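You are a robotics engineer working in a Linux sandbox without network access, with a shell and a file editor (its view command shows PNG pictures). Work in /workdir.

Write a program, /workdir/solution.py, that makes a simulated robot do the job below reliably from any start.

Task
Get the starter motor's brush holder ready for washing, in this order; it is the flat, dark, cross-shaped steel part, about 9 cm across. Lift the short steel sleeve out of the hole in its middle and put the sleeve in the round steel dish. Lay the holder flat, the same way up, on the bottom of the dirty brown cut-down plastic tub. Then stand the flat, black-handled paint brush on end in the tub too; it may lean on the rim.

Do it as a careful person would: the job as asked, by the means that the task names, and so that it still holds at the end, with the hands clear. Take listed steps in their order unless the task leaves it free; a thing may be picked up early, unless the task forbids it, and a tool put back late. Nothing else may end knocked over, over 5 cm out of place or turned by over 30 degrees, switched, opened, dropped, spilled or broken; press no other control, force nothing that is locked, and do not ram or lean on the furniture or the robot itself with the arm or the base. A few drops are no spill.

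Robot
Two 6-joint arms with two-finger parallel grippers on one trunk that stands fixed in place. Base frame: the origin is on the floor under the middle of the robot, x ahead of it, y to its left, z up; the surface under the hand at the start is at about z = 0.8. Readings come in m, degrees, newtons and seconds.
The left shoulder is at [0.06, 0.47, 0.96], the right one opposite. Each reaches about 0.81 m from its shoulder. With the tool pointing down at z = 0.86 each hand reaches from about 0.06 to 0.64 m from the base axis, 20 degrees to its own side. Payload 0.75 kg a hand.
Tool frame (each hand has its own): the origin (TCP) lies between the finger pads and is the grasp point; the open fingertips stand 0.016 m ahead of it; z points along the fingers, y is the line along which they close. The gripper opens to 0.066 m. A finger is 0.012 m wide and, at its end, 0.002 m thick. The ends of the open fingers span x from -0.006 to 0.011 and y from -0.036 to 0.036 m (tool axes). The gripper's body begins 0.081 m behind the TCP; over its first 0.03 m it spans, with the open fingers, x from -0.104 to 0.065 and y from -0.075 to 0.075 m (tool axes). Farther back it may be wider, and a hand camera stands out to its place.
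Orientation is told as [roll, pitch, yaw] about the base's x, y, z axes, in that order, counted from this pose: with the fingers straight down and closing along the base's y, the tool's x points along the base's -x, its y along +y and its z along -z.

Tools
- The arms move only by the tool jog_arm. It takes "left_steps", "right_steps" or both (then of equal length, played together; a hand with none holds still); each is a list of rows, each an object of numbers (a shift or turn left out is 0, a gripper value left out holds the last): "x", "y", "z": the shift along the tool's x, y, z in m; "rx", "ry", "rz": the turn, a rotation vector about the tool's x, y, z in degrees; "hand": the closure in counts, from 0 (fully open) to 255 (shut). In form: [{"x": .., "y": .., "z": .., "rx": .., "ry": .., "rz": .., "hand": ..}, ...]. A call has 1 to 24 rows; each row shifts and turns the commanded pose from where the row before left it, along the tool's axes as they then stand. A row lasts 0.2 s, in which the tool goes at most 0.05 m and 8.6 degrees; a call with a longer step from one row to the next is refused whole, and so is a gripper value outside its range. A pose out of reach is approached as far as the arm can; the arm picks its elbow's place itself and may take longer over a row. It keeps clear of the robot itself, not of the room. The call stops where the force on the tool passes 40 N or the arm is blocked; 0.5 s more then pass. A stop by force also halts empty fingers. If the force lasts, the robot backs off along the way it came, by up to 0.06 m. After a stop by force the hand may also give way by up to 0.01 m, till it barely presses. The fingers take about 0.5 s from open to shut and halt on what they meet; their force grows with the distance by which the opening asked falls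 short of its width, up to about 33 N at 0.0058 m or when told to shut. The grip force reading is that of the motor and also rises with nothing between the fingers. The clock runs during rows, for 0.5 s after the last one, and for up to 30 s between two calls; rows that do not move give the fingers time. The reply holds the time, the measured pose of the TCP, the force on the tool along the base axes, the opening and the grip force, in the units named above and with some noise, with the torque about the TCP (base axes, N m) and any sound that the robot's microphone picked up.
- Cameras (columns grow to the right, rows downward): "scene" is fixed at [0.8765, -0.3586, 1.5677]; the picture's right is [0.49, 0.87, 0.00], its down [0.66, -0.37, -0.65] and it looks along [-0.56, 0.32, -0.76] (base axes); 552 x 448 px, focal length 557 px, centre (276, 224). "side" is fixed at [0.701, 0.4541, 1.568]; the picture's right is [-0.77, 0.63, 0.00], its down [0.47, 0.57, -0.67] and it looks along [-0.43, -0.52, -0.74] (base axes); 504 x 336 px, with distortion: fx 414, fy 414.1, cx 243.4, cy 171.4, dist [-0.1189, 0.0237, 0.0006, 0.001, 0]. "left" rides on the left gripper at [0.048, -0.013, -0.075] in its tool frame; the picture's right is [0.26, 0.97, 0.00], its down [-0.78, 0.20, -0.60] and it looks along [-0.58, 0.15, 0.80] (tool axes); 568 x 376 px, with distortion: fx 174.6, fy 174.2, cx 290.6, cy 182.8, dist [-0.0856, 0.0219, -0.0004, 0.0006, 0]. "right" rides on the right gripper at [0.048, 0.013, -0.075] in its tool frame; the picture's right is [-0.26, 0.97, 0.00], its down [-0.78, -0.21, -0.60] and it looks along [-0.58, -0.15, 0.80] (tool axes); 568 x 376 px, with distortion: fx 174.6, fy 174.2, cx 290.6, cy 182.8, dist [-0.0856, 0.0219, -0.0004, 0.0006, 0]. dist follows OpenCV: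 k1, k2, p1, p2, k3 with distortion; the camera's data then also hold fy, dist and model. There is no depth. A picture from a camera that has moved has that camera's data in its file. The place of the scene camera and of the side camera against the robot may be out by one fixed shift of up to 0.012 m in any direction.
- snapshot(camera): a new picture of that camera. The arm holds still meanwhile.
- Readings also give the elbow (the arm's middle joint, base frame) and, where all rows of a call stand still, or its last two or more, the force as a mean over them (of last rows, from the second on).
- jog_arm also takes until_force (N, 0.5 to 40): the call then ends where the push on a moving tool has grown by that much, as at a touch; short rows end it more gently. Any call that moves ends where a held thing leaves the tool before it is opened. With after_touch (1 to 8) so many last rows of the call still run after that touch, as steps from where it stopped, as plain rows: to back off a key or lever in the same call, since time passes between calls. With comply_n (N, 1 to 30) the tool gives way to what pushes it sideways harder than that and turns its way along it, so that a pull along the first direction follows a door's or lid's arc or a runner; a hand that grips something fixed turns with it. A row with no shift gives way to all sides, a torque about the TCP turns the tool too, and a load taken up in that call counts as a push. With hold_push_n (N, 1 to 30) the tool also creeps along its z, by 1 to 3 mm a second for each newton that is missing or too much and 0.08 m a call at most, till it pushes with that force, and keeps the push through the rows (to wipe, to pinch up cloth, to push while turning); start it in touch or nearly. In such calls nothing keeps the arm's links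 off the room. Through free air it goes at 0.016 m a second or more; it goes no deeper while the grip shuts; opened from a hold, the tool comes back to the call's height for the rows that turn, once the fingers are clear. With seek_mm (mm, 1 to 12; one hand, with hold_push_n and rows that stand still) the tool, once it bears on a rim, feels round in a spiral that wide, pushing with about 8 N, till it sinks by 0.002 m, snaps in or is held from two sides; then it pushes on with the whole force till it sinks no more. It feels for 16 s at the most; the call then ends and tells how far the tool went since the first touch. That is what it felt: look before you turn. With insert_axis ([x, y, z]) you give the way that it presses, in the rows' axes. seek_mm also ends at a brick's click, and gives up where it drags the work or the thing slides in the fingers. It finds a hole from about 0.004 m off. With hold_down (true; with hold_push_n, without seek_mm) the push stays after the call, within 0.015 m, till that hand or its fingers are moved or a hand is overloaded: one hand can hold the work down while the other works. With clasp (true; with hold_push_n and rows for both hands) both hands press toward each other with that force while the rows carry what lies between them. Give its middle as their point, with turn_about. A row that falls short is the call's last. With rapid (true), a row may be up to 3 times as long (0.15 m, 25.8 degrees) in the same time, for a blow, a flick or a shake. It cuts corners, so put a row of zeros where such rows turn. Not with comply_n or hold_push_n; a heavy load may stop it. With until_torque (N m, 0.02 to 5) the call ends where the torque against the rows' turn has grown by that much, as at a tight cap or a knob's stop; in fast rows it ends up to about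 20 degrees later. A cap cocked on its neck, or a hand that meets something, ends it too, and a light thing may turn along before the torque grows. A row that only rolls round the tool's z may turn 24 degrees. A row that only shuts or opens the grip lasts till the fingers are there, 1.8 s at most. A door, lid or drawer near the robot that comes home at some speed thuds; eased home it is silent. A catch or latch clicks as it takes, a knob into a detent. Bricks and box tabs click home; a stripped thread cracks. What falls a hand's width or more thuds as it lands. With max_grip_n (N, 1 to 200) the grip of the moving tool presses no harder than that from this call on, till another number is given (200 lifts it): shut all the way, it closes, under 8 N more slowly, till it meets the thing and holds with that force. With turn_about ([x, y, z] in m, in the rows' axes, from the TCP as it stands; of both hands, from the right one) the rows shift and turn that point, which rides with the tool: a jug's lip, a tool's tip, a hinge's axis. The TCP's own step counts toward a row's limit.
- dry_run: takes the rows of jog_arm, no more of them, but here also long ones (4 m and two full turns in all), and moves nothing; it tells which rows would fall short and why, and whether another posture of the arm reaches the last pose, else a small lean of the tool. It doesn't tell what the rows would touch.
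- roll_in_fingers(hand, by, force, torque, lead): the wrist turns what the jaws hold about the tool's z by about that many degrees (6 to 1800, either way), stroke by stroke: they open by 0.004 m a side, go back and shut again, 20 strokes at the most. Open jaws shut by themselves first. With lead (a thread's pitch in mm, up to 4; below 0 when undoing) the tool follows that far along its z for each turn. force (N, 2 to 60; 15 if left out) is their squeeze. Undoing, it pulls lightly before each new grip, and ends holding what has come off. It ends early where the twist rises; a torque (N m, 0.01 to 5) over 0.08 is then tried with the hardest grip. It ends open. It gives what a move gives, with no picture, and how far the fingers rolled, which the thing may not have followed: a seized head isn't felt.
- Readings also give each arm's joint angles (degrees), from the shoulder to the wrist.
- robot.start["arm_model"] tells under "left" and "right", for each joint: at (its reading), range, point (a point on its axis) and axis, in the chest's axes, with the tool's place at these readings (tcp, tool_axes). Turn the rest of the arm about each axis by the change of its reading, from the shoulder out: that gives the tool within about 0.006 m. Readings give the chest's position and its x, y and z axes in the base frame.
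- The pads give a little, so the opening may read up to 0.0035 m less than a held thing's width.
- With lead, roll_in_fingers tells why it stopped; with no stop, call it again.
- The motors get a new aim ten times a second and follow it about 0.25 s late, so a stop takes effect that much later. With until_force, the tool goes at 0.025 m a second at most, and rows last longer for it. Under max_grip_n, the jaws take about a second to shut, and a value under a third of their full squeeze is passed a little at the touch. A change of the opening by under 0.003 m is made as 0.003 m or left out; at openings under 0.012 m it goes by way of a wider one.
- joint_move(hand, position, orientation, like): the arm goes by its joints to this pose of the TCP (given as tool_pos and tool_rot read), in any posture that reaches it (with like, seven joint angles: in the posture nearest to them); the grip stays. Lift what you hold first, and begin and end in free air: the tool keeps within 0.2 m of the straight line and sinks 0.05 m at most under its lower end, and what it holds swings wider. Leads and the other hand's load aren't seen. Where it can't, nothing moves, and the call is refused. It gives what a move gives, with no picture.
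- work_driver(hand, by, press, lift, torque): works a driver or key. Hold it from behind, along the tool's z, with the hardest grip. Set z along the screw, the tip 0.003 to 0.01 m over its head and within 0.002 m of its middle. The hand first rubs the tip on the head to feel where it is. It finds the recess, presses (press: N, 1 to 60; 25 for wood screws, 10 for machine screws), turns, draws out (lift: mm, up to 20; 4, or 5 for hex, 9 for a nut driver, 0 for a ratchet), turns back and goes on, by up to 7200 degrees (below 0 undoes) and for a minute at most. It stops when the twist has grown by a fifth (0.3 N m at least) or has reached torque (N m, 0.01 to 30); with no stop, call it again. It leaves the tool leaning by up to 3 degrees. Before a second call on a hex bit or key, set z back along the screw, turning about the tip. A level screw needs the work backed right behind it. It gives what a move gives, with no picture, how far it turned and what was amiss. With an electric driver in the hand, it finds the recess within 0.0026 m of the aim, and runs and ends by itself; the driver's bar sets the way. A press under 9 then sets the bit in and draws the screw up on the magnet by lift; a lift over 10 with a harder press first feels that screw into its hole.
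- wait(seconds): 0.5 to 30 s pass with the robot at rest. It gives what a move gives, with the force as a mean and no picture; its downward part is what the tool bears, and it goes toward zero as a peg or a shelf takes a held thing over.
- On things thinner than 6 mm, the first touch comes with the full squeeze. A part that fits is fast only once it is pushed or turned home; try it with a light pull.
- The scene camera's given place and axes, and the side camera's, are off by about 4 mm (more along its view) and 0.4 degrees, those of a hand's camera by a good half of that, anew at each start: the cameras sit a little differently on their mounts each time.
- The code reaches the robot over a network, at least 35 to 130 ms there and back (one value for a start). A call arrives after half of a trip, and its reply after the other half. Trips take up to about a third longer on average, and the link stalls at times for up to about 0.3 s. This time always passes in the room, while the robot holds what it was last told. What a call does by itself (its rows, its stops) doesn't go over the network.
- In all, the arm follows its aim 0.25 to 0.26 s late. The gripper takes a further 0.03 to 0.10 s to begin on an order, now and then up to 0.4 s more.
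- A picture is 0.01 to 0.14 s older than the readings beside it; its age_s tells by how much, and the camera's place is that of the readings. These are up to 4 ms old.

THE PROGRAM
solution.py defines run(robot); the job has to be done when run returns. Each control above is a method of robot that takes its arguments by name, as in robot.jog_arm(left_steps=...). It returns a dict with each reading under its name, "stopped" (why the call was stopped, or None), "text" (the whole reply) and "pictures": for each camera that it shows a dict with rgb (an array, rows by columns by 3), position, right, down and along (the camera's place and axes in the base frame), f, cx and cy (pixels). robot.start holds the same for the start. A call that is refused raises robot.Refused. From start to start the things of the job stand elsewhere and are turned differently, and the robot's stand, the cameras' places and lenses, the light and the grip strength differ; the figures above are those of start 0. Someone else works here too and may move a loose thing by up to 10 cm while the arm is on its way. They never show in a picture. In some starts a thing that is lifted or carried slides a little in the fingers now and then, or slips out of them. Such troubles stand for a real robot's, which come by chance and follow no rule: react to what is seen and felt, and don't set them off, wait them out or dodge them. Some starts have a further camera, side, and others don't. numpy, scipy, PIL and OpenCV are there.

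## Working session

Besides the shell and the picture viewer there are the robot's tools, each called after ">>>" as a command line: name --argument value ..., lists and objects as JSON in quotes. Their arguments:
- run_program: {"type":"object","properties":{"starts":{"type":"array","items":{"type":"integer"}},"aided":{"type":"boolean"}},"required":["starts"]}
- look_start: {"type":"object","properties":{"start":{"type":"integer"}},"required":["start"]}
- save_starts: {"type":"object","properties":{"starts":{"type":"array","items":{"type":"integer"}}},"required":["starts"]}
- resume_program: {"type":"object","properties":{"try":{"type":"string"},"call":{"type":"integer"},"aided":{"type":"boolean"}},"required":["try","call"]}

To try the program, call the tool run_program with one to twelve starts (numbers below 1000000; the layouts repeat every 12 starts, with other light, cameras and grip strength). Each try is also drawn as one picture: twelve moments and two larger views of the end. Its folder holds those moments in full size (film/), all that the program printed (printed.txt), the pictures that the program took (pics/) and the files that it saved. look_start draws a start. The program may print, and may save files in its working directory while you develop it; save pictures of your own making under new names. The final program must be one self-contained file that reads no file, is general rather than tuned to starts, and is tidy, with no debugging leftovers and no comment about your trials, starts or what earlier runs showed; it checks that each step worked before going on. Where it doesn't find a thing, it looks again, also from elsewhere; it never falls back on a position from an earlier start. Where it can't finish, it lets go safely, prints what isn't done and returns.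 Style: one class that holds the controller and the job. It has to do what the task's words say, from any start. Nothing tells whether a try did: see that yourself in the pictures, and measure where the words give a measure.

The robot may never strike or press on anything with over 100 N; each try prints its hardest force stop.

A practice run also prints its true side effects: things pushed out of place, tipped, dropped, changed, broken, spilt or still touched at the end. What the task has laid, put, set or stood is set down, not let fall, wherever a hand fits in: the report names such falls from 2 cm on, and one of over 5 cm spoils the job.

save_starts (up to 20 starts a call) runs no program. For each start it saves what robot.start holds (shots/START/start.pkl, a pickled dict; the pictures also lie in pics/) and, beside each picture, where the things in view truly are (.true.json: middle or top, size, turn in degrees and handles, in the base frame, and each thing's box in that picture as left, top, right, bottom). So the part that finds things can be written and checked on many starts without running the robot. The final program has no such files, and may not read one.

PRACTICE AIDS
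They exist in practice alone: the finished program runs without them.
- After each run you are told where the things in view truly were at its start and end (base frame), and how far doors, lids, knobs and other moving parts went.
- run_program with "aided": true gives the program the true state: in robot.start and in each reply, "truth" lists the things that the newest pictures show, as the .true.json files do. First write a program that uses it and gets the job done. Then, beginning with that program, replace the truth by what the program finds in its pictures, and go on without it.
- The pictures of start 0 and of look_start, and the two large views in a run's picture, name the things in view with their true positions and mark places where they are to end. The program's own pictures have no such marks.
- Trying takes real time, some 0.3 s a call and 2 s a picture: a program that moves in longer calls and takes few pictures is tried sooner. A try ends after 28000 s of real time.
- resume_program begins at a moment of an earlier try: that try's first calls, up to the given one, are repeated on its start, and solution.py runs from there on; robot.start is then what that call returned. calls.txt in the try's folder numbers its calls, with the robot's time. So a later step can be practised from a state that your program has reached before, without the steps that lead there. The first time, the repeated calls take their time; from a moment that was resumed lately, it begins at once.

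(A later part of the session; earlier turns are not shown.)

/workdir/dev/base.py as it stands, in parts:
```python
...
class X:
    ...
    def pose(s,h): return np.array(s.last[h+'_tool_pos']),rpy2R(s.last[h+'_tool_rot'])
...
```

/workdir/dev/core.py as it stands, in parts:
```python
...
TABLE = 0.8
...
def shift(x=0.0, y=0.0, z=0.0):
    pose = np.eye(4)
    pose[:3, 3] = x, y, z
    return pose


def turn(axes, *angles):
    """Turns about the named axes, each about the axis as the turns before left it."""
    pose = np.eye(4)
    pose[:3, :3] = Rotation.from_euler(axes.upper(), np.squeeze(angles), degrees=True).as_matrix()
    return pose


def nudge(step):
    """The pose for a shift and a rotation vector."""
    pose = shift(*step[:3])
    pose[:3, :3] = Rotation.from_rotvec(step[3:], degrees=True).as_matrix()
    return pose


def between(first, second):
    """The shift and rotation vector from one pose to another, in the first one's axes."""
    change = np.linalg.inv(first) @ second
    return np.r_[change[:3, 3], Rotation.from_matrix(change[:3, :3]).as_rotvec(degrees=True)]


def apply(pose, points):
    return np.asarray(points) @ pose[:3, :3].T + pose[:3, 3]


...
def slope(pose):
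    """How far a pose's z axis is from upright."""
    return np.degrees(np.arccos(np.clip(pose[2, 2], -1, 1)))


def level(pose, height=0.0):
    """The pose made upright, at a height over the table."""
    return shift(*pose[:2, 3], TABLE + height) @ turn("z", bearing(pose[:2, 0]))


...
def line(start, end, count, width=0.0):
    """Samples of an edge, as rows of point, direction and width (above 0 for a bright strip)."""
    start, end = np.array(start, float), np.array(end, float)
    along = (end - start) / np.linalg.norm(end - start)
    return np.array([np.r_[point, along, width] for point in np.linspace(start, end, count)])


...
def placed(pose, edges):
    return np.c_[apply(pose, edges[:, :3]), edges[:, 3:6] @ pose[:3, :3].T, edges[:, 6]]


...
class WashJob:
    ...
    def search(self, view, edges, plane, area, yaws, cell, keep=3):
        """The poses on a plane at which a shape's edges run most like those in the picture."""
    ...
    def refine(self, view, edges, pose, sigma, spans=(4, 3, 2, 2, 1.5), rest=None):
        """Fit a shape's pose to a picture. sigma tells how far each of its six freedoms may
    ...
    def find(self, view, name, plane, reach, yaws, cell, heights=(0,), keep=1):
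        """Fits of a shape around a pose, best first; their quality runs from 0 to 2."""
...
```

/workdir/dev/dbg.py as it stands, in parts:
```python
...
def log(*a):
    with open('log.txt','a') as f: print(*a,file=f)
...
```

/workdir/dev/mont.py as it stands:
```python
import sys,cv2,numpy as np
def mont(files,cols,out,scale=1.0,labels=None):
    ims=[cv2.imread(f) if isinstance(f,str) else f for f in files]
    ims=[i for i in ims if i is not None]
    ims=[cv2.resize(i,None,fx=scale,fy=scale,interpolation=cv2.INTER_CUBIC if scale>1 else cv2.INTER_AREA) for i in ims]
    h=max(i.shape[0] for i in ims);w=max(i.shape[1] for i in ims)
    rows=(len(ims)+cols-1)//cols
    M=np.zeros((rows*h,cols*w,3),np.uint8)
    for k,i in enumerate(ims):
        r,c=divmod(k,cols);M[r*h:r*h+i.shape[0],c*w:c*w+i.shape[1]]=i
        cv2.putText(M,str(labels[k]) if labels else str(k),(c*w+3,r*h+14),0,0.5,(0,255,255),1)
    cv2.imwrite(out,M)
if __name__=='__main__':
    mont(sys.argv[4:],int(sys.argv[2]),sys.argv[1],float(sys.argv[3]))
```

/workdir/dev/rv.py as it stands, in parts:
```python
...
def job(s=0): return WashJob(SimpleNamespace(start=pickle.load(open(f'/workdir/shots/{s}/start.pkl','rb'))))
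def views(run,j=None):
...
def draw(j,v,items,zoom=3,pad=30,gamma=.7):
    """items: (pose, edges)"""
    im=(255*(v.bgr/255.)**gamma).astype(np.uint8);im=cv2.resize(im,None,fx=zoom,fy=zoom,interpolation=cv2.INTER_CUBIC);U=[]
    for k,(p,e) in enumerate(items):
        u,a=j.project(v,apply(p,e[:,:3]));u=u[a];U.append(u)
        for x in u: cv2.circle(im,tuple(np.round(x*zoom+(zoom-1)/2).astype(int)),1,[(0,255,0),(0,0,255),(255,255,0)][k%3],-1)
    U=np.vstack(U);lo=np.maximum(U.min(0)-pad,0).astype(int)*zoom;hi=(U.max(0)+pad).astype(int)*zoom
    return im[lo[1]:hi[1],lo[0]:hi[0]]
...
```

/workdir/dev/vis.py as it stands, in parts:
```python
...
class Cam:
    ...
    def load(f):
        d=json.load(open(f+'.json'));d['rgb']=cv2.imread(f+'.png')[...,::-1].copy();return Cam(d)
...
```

```bash
cd /workdir && for s in 1 6; do echo == $s; sed -n '/GAP/,$p' runs/010_start$s/log.txt | cut -c1-200 | head -24; done; python3 dev/mont.py /tmp/m.png 1 1 runs/010_start1/film.png
```

```text
== 1
GAP -160.00000000000003 0.020289388194677724 face [-0.9 -0.3 -0. ]
         TRUE brush [0.518, -0.1, 0.999] yaw 23.0 tilt 93 z [0.9, 1.098]
         TRUE brush [0.495, -0.08, 0.999] yaw -2.0 tilt 93 z [0.899, 1.098]
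 60 swing    r t119 at [ 508.  -94. 1037.] err [-2.3  1.2  2.4] [-0.3 -0.   0.2] q [  50.   14.  104. -111.   32.  122.] F [10.7, 13.0, -5.4] w 0.0134 
 61 swing    l t124 at [499.   5. 972.] err [-0.9  1.2 -2.2] [-0.2 -0.3 -0.6] q [34. 33. 78. 70. 43. 52.] F [-14.2, 11.1, 1.8] w 0.0656 
 62 look left
   WATCH foot r 41.5 z 100.6 az 173 lean -3.0 foot err [-26.5   6.8   1.3] [ 0.  -4.8 -0.8]
         TRUE brush [0.513, -0.087, 0.997] yaw 11.0 tilt 97 z [0.898, 1.097]
 63 straight r t126 at [ 524. -103. 1037.] err [-2.1  1.9  2.5] [-0.7 -0.   0.7] q [  48.   16.  106. -125.   34.  135.] F [0.7, 1.7, 5.9] w 0.0134 
         TRUE brush [0.492, -0.096, 0.934] yaw 9.0 tilt 97 z [0.835, 1.033]
 64 straight r t128 at [ 503. -112.  974.] err [-0.1  0.6  1.8] [-0.1 -0.1  0.3] q [  50.   20.  114. -134.   44.  148.] F [1.7, 1.4, 6.6] w 0.0134 
 65 look left
   WATCH foot r 52.5 z 36.2 az -166 lean -7.0 foot err [-16.9  -2.3   0.4] [ 0.1 -9.  -1. ]
         TRUE brush [0.49, -0.096, 0.926] yaw 14.0 tilt 106 z [0.829, 1.024]
 66 straight r t130 at [ 496. -115.  967.] err [0.3 1.8 0.7] [-0.4 -0.2  0.1] q [  50.   25.  117. -143.   58.  157.] F [1.4, 1.5, 5.3] w 0.0134 
 67 look left
   WATCH foot r 69.6 z 31.3 az -165 lean -16.0 foot err [-30.9  -6.6   4.6] [  0.2 -18.1  -1.6]
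         TRUE brush [0.49, -0.099, 0.901] yaw 16.0 tilt 123 z [0.814, 0.988]
 68 straight r t133 at [ 485. -123.  939.] err [-0.  -1.4 -0.4] [-0.1  0.2 -0.2] q [  50.   40.  116. -151.   87.  165.] F [-6.3, -6.7, 8.1] w 0.0134 
 69 look left
   WATCH foot r 96.9 z 18.4 az -162 lean -33.0 foot err [-56.  -13.9  18.9] [  0.7 -34.7  -2.2]
         TRUE brush [0.487, -0.1, 0.91] yaw 18.0 tilt 140 z [0.84, 0.98]
 70 straight r t136 at [ 473. -126.  942.] err [13.4  5.3 14.3] [-0.7 24.1  1.2] q [  49.   50.  110. -156.  106.  166.] F [0.2, -0.3, 0.4] w 0.0134 stopped in row 9 (right hand): the arm was blocked 
SETBACK the right arm was stopped: stopped in row 9 (right hand): the arm was blocked (forearm on something outside); the commanded pose is now the measured one
== 6
GAP -110.0 0.021282953253796845 face [-0.3 -0.9 -0. ]
         TRUE brush [0.486, -0.059, 0.976] yaw 57.0 tilt 93 z [0.877, 1.075]
 59 swing    r t116 at [ 489.  -58. 1028.] err [ 0.3 -1.2 -6.6] [-0.4 -0.6  0.3] q [ 32.  19. 100. 105.  38.  61.] F [-13.9, -7.9, -0.1] w 0.0133 
 61 swing    l t124 at [408. -10. 969.] err [ 0.2  0.7 -1. ] [ 0.1 -0.1  0.1] q [ 68.  25.  94. -81.  42. -91.] F [-6.5, 14.4, 1.9] w 0.0655 
 62 look left
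   WATCH foot r 37.4 z 77.6 az -113 lean -3.0 foot err [-10.7 -21.2 -13.1] [ 0.  -4.3 -0.4]
         TRUE brush [0.493, -0.044, 0.992] yaw 60.0 tilt 98 z [0.893, 1.091]
 63 straight r t126 at [ 495.  -47. 1045.] err [ 0.9 -1.3 -4. ] [-0.  -0.5  0. ] q [ 32.  20.  98. 110.  39.  57.] F [-13.4, -8.8, 0.8] w 0.0133 
         TRUE brush [0.481, -0.066, 0.931] yaw 64.0 tilt 97 z [0.832, 1.03]
 64 straight r t128 at [485. -68. 985.] err [-0.8  0.  -1.7] [ 0.2 -0.3  0.2] q [ 30.  23. 106. 120.  46.  42.] F [2.9, 2.5, 5.6] w 0.0133 
 65 look left
   WATCH foot r 52.7 z 33.2 az -114 lean -7.0 foot err [ -7.7 -13.6   0.9] [ 0.  -8.6 -0.4]
         TRUE brush [0.479, -0.068, 0.925] yaw 65.0 tilt 106 z [0.827, 1.022]
 66 straight r t130 at [483. -79. 979.] err [-0.4  0.3 -1.3] [-0.3 -0.5  0. ] q [ 29.  27. 110. 130.  57.  31.] F [1.3, 1.8, 5.2] w 0.0133 
 67 look left
   WATCH foot r 70.5 z 30.3 az -115 lean -16.0 foot err [-15.5 -26.2   5.6] [  0.2 -17.5  -1.1]
         TRUE brush [0.482, -0.069, 0.91] yaw 67.0 tilt 124 z [0.824, 0.996]
 68 straight r t133 at [482. -95. 958.] err [ 1.9 -1.1  7.4] [-0.3  0.6  0.2] q [ 28.  41. 108. 140.  84.  18.] F [-14.1, -9.9, 15.1] w 0.0133 
 69 look left
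   WATCH foot r 98.2 z 28.3 az -112 lean -34.0 foot err [-25.4 -55.8  20.7] [  0.3 -36.6  -1. ]
         TRUE brush [0.487, -0.072, 0.934] yaw 67.0 tilt 136 z [0.86, 1.008]
 70 straight r t136 at [ 483. -107.  975.] err [12.6 18.7 44.3] [  0.8 -29.6   0.4] q [ 28.  46. 105. 144.  96.  17.] F [-0.6, -0.8, -0.3] w 0.0133 stopped in row 8 (right hand): the force on the tool
SETBACK the right arm was stopped: stopped in row 8 (right hand): the force on the tool passed its limit at 40 N (the readings are from after the stop); the commanded pose is now the measured one
ATTEMPT brush
```

View /tmp/m.png

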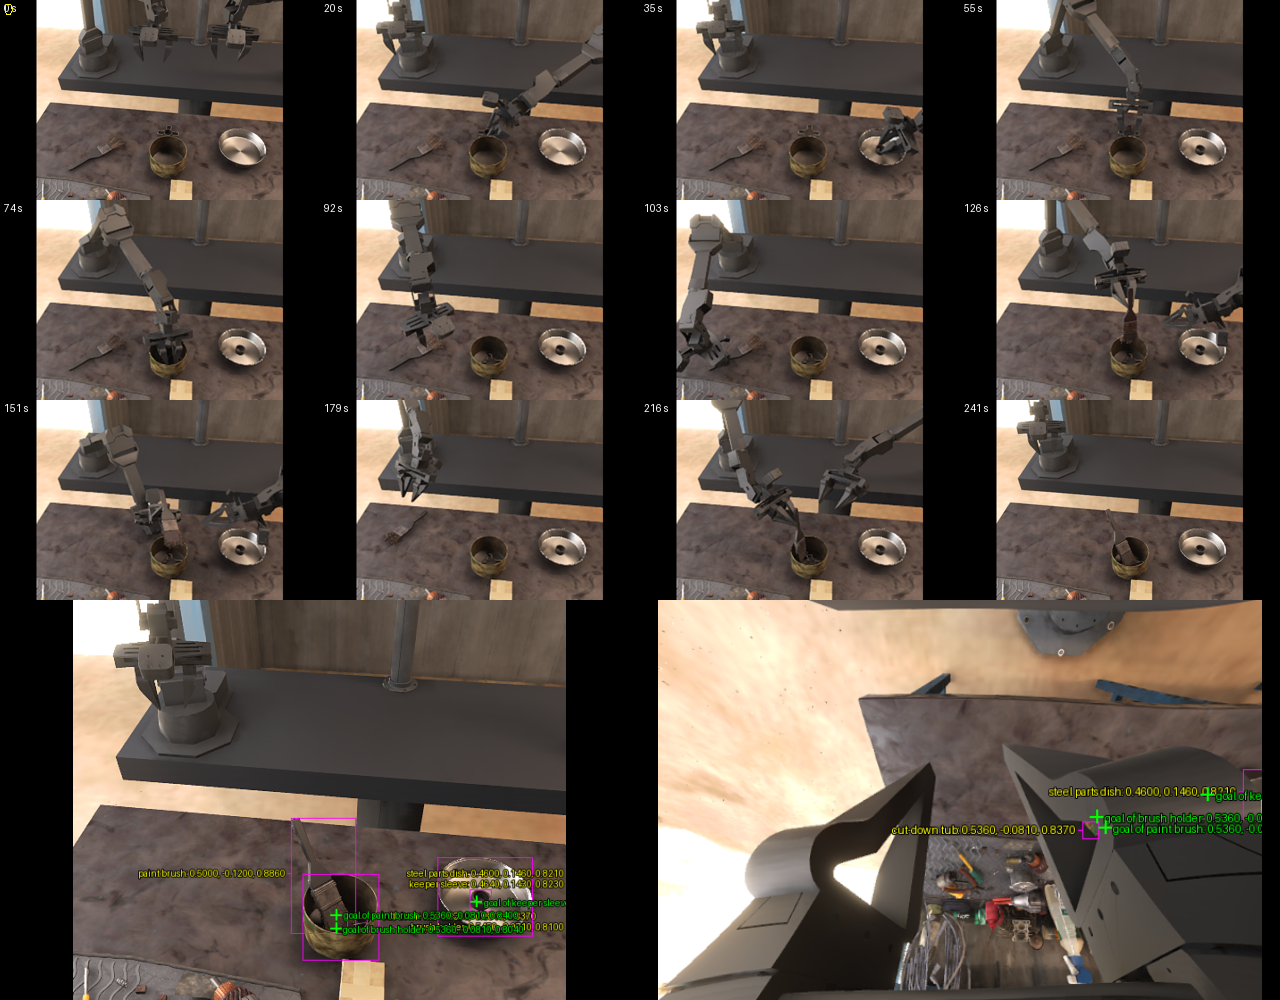

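```bash
cd /workdir && sed -n '/GAP/,$p' runs/010_start6/log.txt | cut -c1-230 | sed -n '22,75p' | grep -v TRUE;  python3 dev/rv.py 3 1.1 010_start4:61,64,75 010_start8:62,65 010_start1:62,65 010_start6:62,65
```

```text
 70 straight r t136 at [ 483. -107.  975.] err [12.6 18.7 44.3] [  0.8 -29.6   0.4] q [ 28.  46. 105. 144.  96.  17.] F [-0.6, -0.8, -0.3] w 0.0133 stopped in row 8 (right hand): the force on the tool passed its limit at 40 N (the
SETBACK the right arm was stopped: stopped in row 8 (right hand): the force on the tool passed its limit at 40 N (the readings are from after the stop); the commanded pose is now the measured one
ATTEMPT brush
 71 straight r t138 at [ 483. -108. 1026.] err [-0.5 -0.3 -0.6] [-0.1 -0.3  0.2] q [ 28.  37. 107. 144.  91.  20.] F [13.0, 5.7, -11.8] w 0.0133 
GAP -110.0 0.021282953253796845 face [-0.3 -0.9 -0. ]
 73 swing    l t145 at [ 278.  401. 1032.] err [-2.4  1.1  1.8] [ 0.8 -0.8 -0.4] q [ 17. -25. 117.   1.  87.   2.] F [11.6, -3.8, 3.6] w 0.0655 
 74 swing    r t147 at [ 482.  -93. 1028.] err [-0.6  1.3  1.2] [ 0.4 -0.5 -0.2] q [ 34.  53.  89. 157. 110.  19.] F [-11.6, -8.2, 8.0] w 0.0133 
 76 swing    l t155 at [408.  -9. 975.] err [0.5 1.3 5.1] [-0.1  0.3 -0.3] q [ 68.  24.  94. -81.  42. -91.] F [-6.3, 15.2, 1.6] w 0.0655 
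 77 look left
   WATCH foot r 116.7 z 168.7 az -111 lean -69.0 foot err [-38.3 -98.1  71.5] [  0.9 -70.7  -1.3]
 78 straight r t157 at [ 482.  -89. 1021.] err [-2.5 -1.5 44. ] [ -0.9 -58.6   1.7] q [ 38.  62.  76. 166. 116.  22.] F [13.5, 11.6, -7.7] w 0.0133 stopped in row 6 (right hand): the arm was blocked; the commanded pose is now the 
SETBACK the right arm was stopped: stopped in row 6 (right hand): the arm was blocked; the commanded pose is now the measured one
ATTEMPT brush
 79 straight r t159 at [ 482.  -91. 1050.] err [ 0.4 -1.1 -2.5] [-0.4 -0.5  0.4] q [ 37.  57.  80. 166. 114.  23.] F [14.0, 10.4, -12.8] w 0.0133 
GAP -110.0 0.021282953253796845 face [-0.3 -0.9 -0. ]
 81 swing    l t166 at [ 277.  403. 1034.] err [-3.   3.4  4.1] [ 1.  -0.9 -0.4] q [ 16. -25. 116.   1.  88.   2.] F [11.1, -4.3, 3.5] w 0.0655 
 82 swing    r t172 at [ 303. -101.  862.] err [-182.1  -13.4 -114.7] [105.5 -71.1  92.3] q [ 41.  56.  54.  37. 114.  26.] F [0.8, 1.1, -0.7] w 0.0 stopped in row 21 (right hand): the held thing left the tool; the commanded pose 
SETBACK the right arm was stopped: stopped in row 21 (right hand): the held thing left the tool; the commanded pose is now the measured one
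ATTEMPT brush
SETBACK the brush slipped out of the fingers
ATTEMPT brush
 83 straight r t174 at [ 302. -101.  921.] err [-0.6 -0.2  1. ] [-0.3  0.3  0.1] q [ 41.  51.  51.  39. 120.  31.] F [-3.0, -3.0, -8.1] w 0.0 
 84 swing    r t177 at [ 276. -402. 1035.] err [-3.5 -1.8  5. ] [-0.9 -0.9  0.8] q [ 17. -25. 116.   1.  88.   2.] F [9.6, 4.4, 6.9] w 0.0 
 85 look scene
 86 look side
      find brush rall 0.70/0.77 [222.6 -58.5 801.3] yaw 58.8 slope 0.2 next [0.99, 0.93] 1.8s
      find brush rall 0.67/0.87 [216.  -43.4 800.6] yaw 56.2 slope 0.1 next [1.11, 1.07] 1.7s
PLAN brush right side 0 tilt 16 x [1.  0.  0.3] pick 0.20 place 0.01 0.7s
 88 swing    r t189 at [212. -52. 934.] err [ 1.6 -0.5  4.1] [-0.6  0.7  0.3] q [  73.    8.  103.   -7.   53. -160.] F [-3.3, -13.8, -1.8] w 0.0402 
 89 look right
      find brush r0.03 0.77/0.83 [219.9 -64.4 792.6] yaw 62.2 slope 7.5 next [] 0.2s
 90 straight r t192 at [213. -73. 857.] err [-1.9  1.9  2.4] [-0.3  0.1 -0.3] q [  70.   16.  108.   -2.   48. -172.] F [0.4, 2.7, 6.4] w 0.0402 
 91 look right
      find brush r0.03 0.80/0.86 [220.7 -62.6 804.4] yaw 61.6 slope 5.7 next [] 0.2s
 92 straight r t194 at [204. -95. 835.] err [1.3 0.2 1. ] [-0.3  0.1  0.4] q [  70.   14.  116.   -3.   40. -169.] F [6.7, 14.2, -4.0] w 0.0402 
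 93 look right
      find brush r0.03 0.84/0.80 [222.8 -61.1 804.8] yaw 61.6 slope 7.2 next [] 0.2s
 94 straight r t197 at [207. -91. 823.] err [2.9 4.4 7.6] [0.  1.4 0.1] q [  70.   16.  115.   -2.   39. -171.] F [-3.6, -11.7, 8.4] w 0.0398 
 96 grip 0.000 r t201 at [207. -91. 824.] err [0.2 0.1 0.5] [-0.1  0.1  0.1] q [  70.   16.  115.   -2.   39. -170.] F [3.1, 6.5, 0.2] w 0.0133 
 97 straight r t204 at [206. -92. 848.] err [-0.2 -0.2  2.3] [-0.3 -0.   0.2] q [  70.   13.  113.   -2.   45. -170.] F [1.1, -1.9, -10.3] w 0.0133 
 98 straight r t205 at [206. -92. 859.] err [-0.1 -0.1  2.3] [-0.1 -0.   0.1] q [  70.   12.  112.   -2.   47. -170.] F [1.4, 0.8, -8.9] w 0.0133 
GAP -110.0 0.021282953253796845 face [-0.3 -0.9 -0. ]
```

View /tmp/m.png

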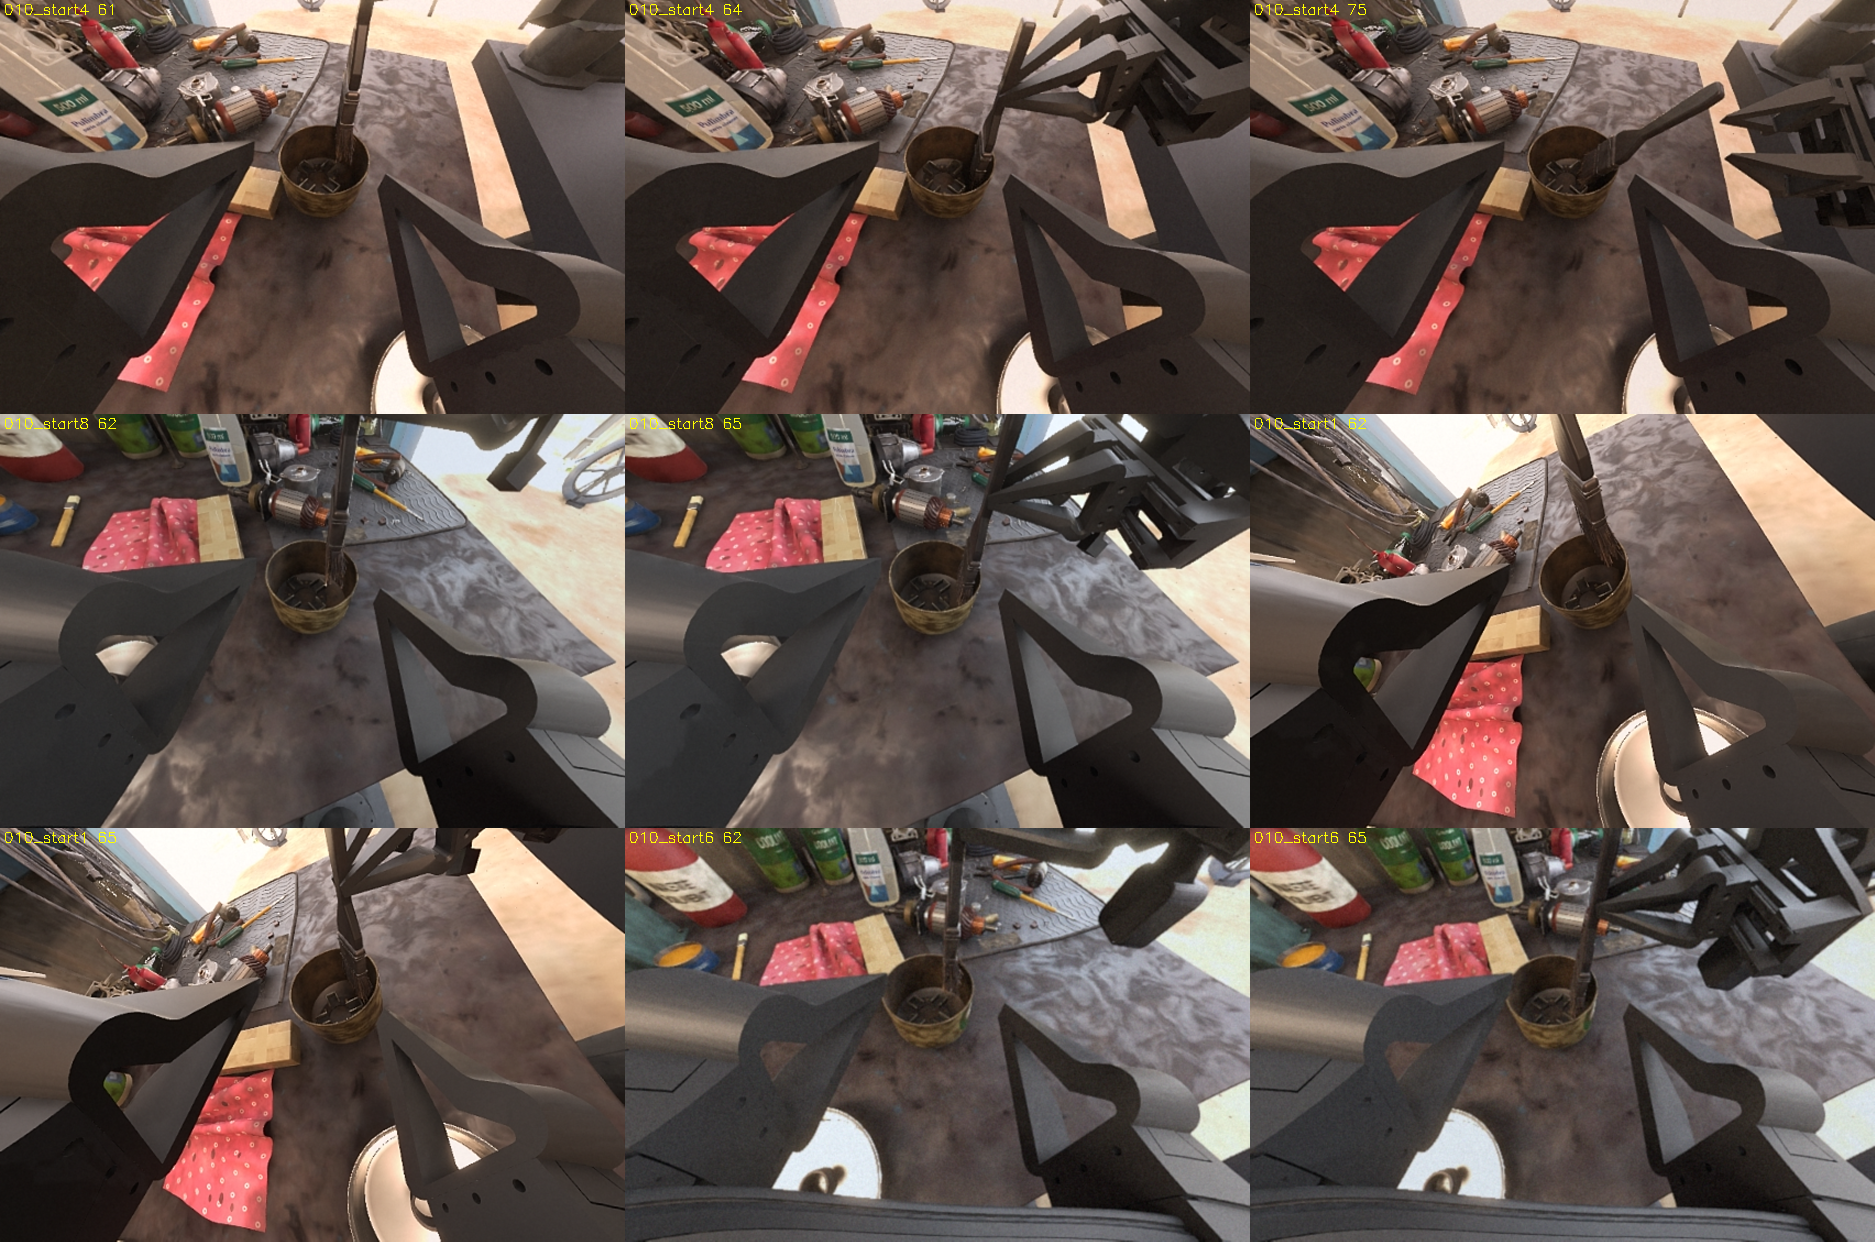

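```bash
cd /workdir && cat > /tmp/z.py <<'E'
import sys;sys.path.insert(0,'/workdir/dev')
from rv import *
ims=[]
for run,c,box in (('010_start4',61,(280,0,380,200)),('010_start4',64,(280,0,400,200)),('010_start8',62,(270,0,370,200)),('010_start1',62,(250,0,370,200)),('010_start4',75,(260,50,440,200))):
    v=[v for v in views(run) if v.call==c][0];x0,y0,x1,y1=box
    im=(255*(v.bgr[y0:y1,x0:x1]/255.)**.55).astype(np.uint8);ims.append(cv2.resize(im,None,fx=4.5 if x1-x0<150 else 3,fy=4.5 if x1-x0<150 else 3,interpolation=cv2.INTER_CUBIC))
mont(ims[:4],4,'/tmp/m.png')
E
python3 /tmp/z.py
```

```text
(no output)
```

View /tmp/m.png

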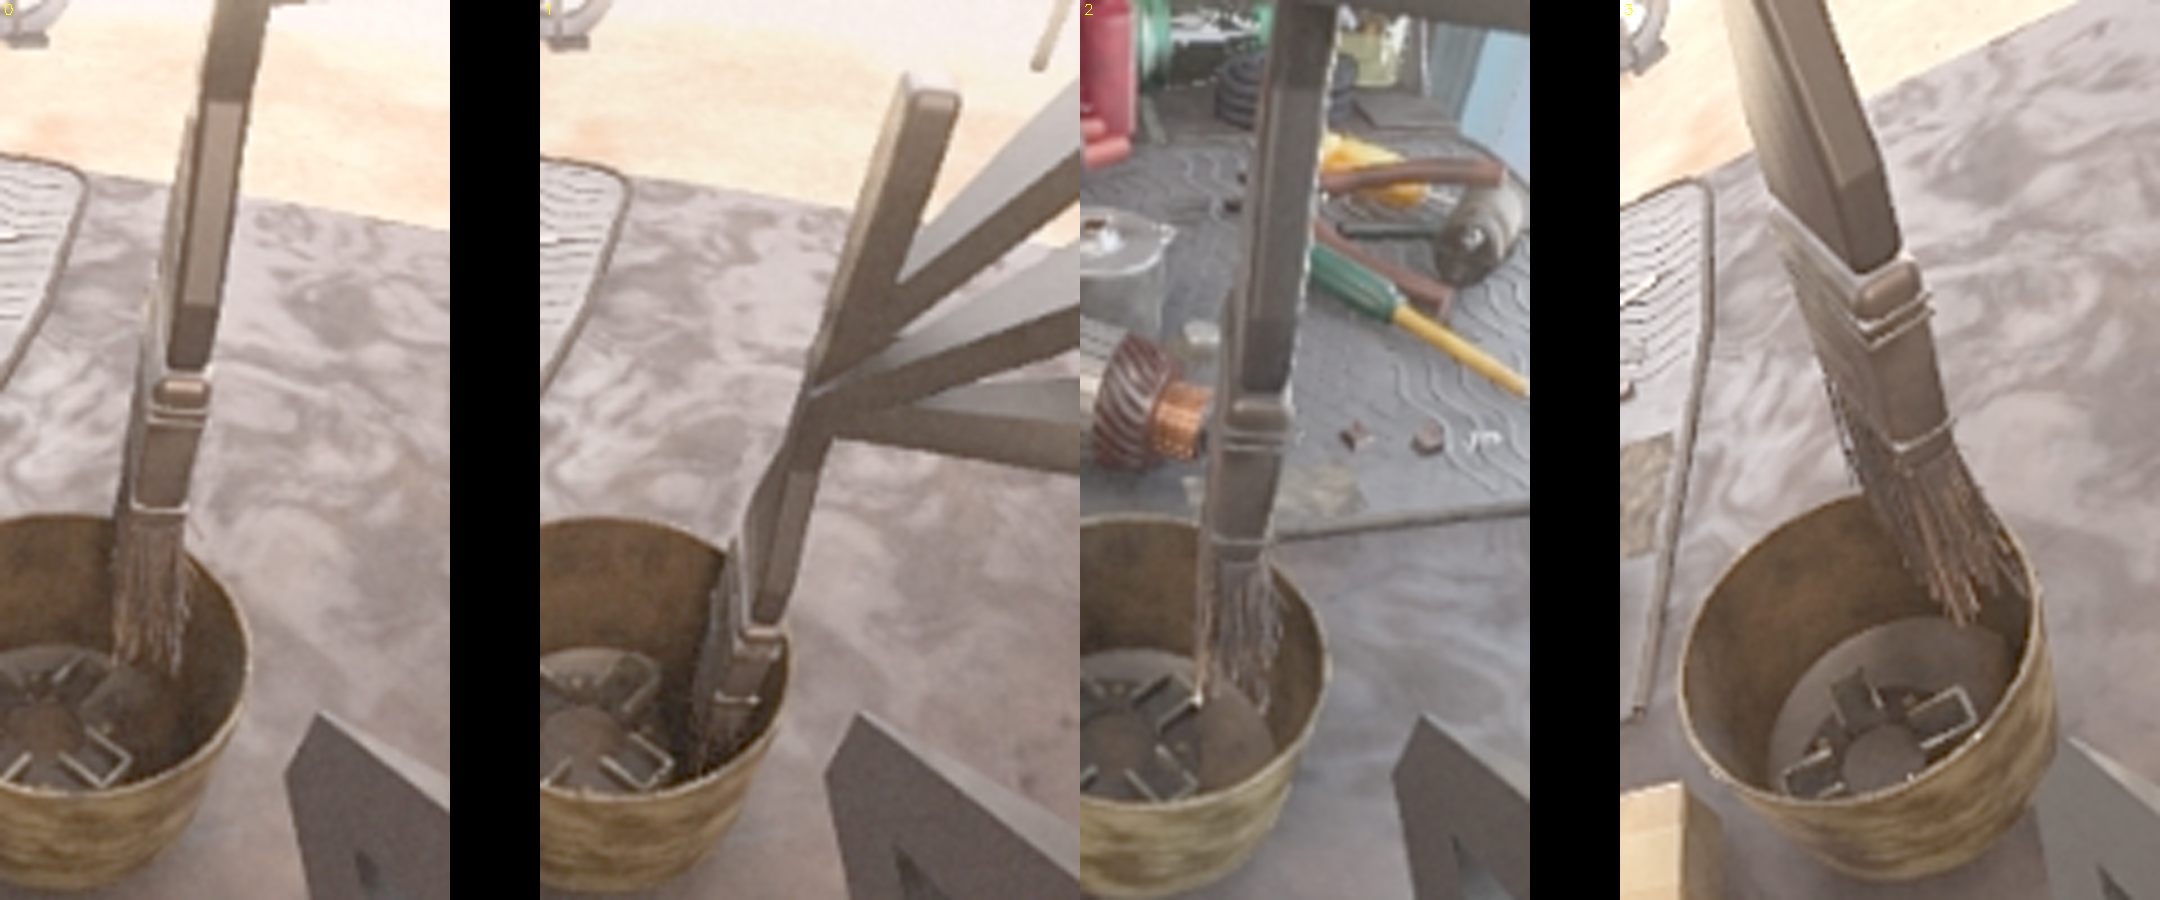

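```bash
cd /workdir && cat > dev/t_stand.py <<'E'
import sys;sys.path.insert(0,'/workdir/dev')
from rv import *
j=job()
def upright_edges(view,pose):
    eye=apply(np.linalg.inv(pose),view.pose[:3,3])-[0,0,.0065];near,face=np.sign(eye[1]),np.sign(eye[2])
    outline=[((-0.092,0.0075),(-0.05,0.0066),.0046,12),((-0.022,0.008),(0.001,0.0185),.0046,8),((0.005,0.020),(0.013,0.020),.0046,3),((0.019,0.021),(0.052,0.021),.0056,10),((0.058,0.02),(0.075,0.021),.0056,4)]
    E=[line((a[0],s*near*a[1],.0065-s*face*h),(b[0],s*near*b[1],.0065-s*face*h),n) for a,b,h,n in outline for s in(-1,1)]
    for x,w,h,n in((-.0985,.004,.004,2),(.0155,.021,.006,8),(.0535,.021,.006,6)):
        k=np.abs(eye[2])/np.hypot(*eye[1:])
        if k>.3: E.append(line((x,-w*.8,.0065+face*h),(x,w*.8,.0065+face*h),n))
        if k<.9: E.append(line((x,near*w,.0065-.5*h),(x,near*w,.0065+.5*h),3))
    return np.vstack(E)
def sight(view,edges,pose,reach,twists):
    centre=apply(pose,edges[:,:3].mean(0));eye=view.pose[:3,3]
    z=(eye-centre)/np.linalg.norm(eye-centre);x=np.cross(pose[:3,0],z);x/=np.linalg.norm(x)
    plane=shift(*centre);plane[:3,:3]=np.c_[x,np.cross(z,x),z];d=np.linalg.norm(eye-centre)
    e=placed(np.linalg.inv(plane)@pose,edges);f=lambda p:p[:,:2]*d/(d-p[:,2:3])
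    a=f(e[:,:3]);b=f(e[:,:3]+1e-4*e[:,3:6])-a;b/=np.linalg.norm(b,axis=1,keepdims=True)
    flat=np.c_[a,0*a[:,0],b,0*a[:,0],e[:,6]]
    return [(sc,p@np.linalg.inv(plane)@pose) for sc,p in j.search(view,flat,plane,(-reach,reach,-reach,reach),twists,.0012,3)]
ims=[]
for run in sys.argv[1:]:
    V=[v for v in views(run,j) if v.load and v.load[0]=='brush' and v.camera=='left'][:3]
    for v in V:
        T=v.truth;b=T['brush'];tub=j.find(v,'tub',level(v.places['tub']),.04,[0],.0012,(-.006,0,.006))[0]
        az=[float(l.split()[1]) for l in open(f'runs/{run}/log.txt') if l.startswith('GAP')][0]
        Tt=shift(*T['tub']['centre'][:2],TABLE);c=np.array(b['centre'])-Tt[:3,3]
        M=shift(*c)@turn('z',az)@turn('yzy',b['tilt']-90,0,90)@shift(0,0,-.0065)
        rng=np.random.default_rng(v.call);o=[]
        for k in range(4):
            G=tub.pose@M@shift(-.04)@nudge(np.r_[rng.normal(0,.006,3),rng.normal(0,2.5,3)])@shift(.04)
            E=upright_edges(v,G);F=[(sc,*j.refine(v,E,p,[.01,.01,.01,4,4,4],rest=G)) for sc,p in sight(v,E,G,.025,range(-10,11,2))]
            sc,p,sh=max(F,key=lambda f:f[0]+f[2]);R=np.linalg.inv(M)@np.linalg.inv(tub.pose)@p
            o.append(f"{sc:.2f}/{sh:.2f} foot {(apply(R,(.0985,0,.0065))-[.0985,0,.0065])*1e3} {between(np.eye(4),R)[3:]}")
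        eye=apply(np.linalg.inv(tub.pose@M),v.pose[:3,3])
        print(run,v.call,f'tub {tub.score:.2f}/{tub.share:.2f} sl {slope(tub.pose):.1f} obl {np.degrees(np.arctan(eye[2]/abs(eye[1]))):.0f}');print('    '+'\n    '.join(o))
        ims.append(draw(j,v,[(p,E),(tub.pose,j.shapes['tub'][::2])],3,12,.6))
mont(ims,6,'/tmp/m.png')
E
python3 dev/t_stand.py 010_start4 010_start8 010_start1 010_start6
```

```text
010_start4 61 tub 0.70/0.88 sl 1.2 obl -7
    0.44/0.86 foot [ 9.6 16.5  1.8] [-0.   0.6 -1.5]
    0.57/0.89 foot [-0.7 11.2  7.2] [ 9.2 -2.7  3.9]
    0.62/0.88 foot [10.5 17.1  1.9] [-0.4  0.7 -2.1]
    0.47/0.88 foot [10.5 16.6  1.8] [-0.4  0.7 -2.4]
010_start4 64 tub 0.66/0.90 sl 1.4 obl -17
    0.50/0.65 foot [ 1.8 -1.5  3.1] [-5.  -1.9  3.7]
    0.47/0.59 foot [  3.  -17.2  -1.6] [ -2.5   2.7 -10.9]
    0.51/0.82 foot [ 7.2 -1.3 -0.4] [ 3.9  1.1 -3.1]
    0.46/0.61 foot [ 1.3 -1.3  3.2] [-4.9 -2.   3.9]
010_start4 66 tub 0.65/0.90 sl 1.4 obl -19
    0.52/0.69 foot [ 9.   4.3 -1.7] [ 2.2  3.4 -3.6]
    0.54/0.73 foot [15.8 17.9  3.2] [0.7 2.  0.3]
    0.48/0.71 foot [ 9.1  1.  -3.1] [ 1.9  4.1 -5.4]
    0.53/0.77 foot [11.  14.5  2.4] [2.1 1.8 0.5]
010_start8 62 tub 0.76/0.96 sl 3.2 obl -5
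    0.25/0.74 foot [-18.6 -10.7  17.6] [ 2.8 -3.9 -2.3]
    0.30/0.66 foot [ 10.9 -16.6  18.5] [ 4.5 -4.9  0.7]
    0.29/0.73 foot [ 9.2 11.4  0.4] [ 0.9  0.7 -0.2]
    0.24/0.72 foot [-13.2  -2.9  20.2] [ 0.4 -4.4 -1.2]
010_start8 65 tub 0.72/0.89 sl 3.1 obl -14
    0.23/0.65 foot [14.7 12.6  2.1] [ 0.2  1.4 -2.7]
    0.35/0.70 foot [14.8 14.1  2.2] [ 0.8  1.3 -1.9]
    0.29/0.70 foot [17.8 14.2  2.1] [-0.6  1.8 -3.5]
    0.27/0.71 foot [17.4 14.3  2.1] [-0.2  1.7 -3.1]
010_start8 67 tub 0.73/0.94 sl 3.2 obl -17
    0.29/0.56 foot [-27.1  12.9  -4.6] [7.7 7.5 2.1]
    0.36/0.82 foot [7.  5.9 1. ] [ 2.9  1.3 -2.5]
    0.29/0.58 foot [-2.1  3.7 -2.6] [0.7 2.7 1. ]
    0.36/0.78 foot [13.4 11.1  2.7] [ 0.4  1.6 -2.9]
010_start1 62 tub 0.69/0.90 sl 1.3 obl -11
    0.47/0.73 foot [  1.2 -11.5  -3.7] [ 1.8  0.8 -2.4]
    0.48/0.80 foot [ -2.5 -16.5  -4.3] [ 1.3  1.9 -9.2]
    0.55/0.71 foot [ 2.3 -8.  -3.1] [ 1.5  0.5 -0.3]
    0.45/0.70 foot [ 3.7 15.2  3.8] [-2.3 -0.5  1.4]
010_start1 65 tub 0.72/0.91 sl 1.3 obl -18
    0.45/0.76 foot [14.6 14.7  3.5] [-3.4  1.4 -2.7]
    0.54/0.76 foot [10.4 14.7  3.9] [-1.3  0.4 -0.4]
    0.51/0.75 foot [13.3 14.3  3.5] [-2.7  1.2 -2.4]
    0.52/0.75 foot [12.6 14.5  3.7] [-2.3  1.  -1.8]
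010_start1 67 tub 0.73/0.92 sl 1.2 obl -25
    0.47/0.81 foot [10.  14.9  5.6] [-2.4  0.8 -0.7]
    0.50/0.81 foot [ 9.7 14.8  5.7] [-2.1  0.7 -0.6]
    0.48/0.83 foot [10.1 14.4  5.3] [-2.7  1.  -1.1]
    0.52/0.83 foot [ 9.7 14.1  5.2] [-2.4  1.  -1. ]
010_start6 62 tub 0.73/0.91 sl 1.6 obl -1
    0.26/0.73 foot [-3.8 13.1 -2.7] [ 1.  -0.   6.3]
    0.33/0.70 foot [-5.8 -6.9 -4. ] [2.1 0.4 0.5]
    0.32/0.79 foot [ 4.   8.1 -3.8] [1.1 0.8 0.8]
    0.21/0.64 foot [-3.2 16.6 21.4] [-7.2 -6.3  3.2]
010_start6 65 tub 0.71/0.91 sl 1.5 obl -9
    0.20/0.79 foot [-8.4 -0.2 -1.5] [-1.2 -0.8  1.8]
    0.33/0.79 foot [-9.   0.6 -1.4] [-0.9 -0.9  2.7]
    0.29/0.73 foot [ 1.2  3.7 -1. ] [-2.2  0.2 -1.5]
    0.27/0.78 foot [-4.4  2.1 -1.3] [-2.  -0.5  0.8]
010_start6 67 tub 0.69/0.92 sl 1.3 obl -17
    0.17/0.48 foot [  3.9 -10.   -5.7] [ 7.7 12.8  0.1]
    0.26/0.78 foot [8.3 7.9 1.9] [-0.6  0.5 -3.7]
    0.18/0.55 foot [ 14.4 -15.5  -5. ] [-5.7 -0.3  0.4]
    0.23/0.80 foot [8.3 7.6 1.9] [-0.8  0.6 -3.8]
```

View /tmp/m.png

```text
read_image /tmp/m.png failed: ret.returncode=1, ret.stderr=b'convert: the picture is 4680x1152 pixels; each side may be at most 4096\n'
```

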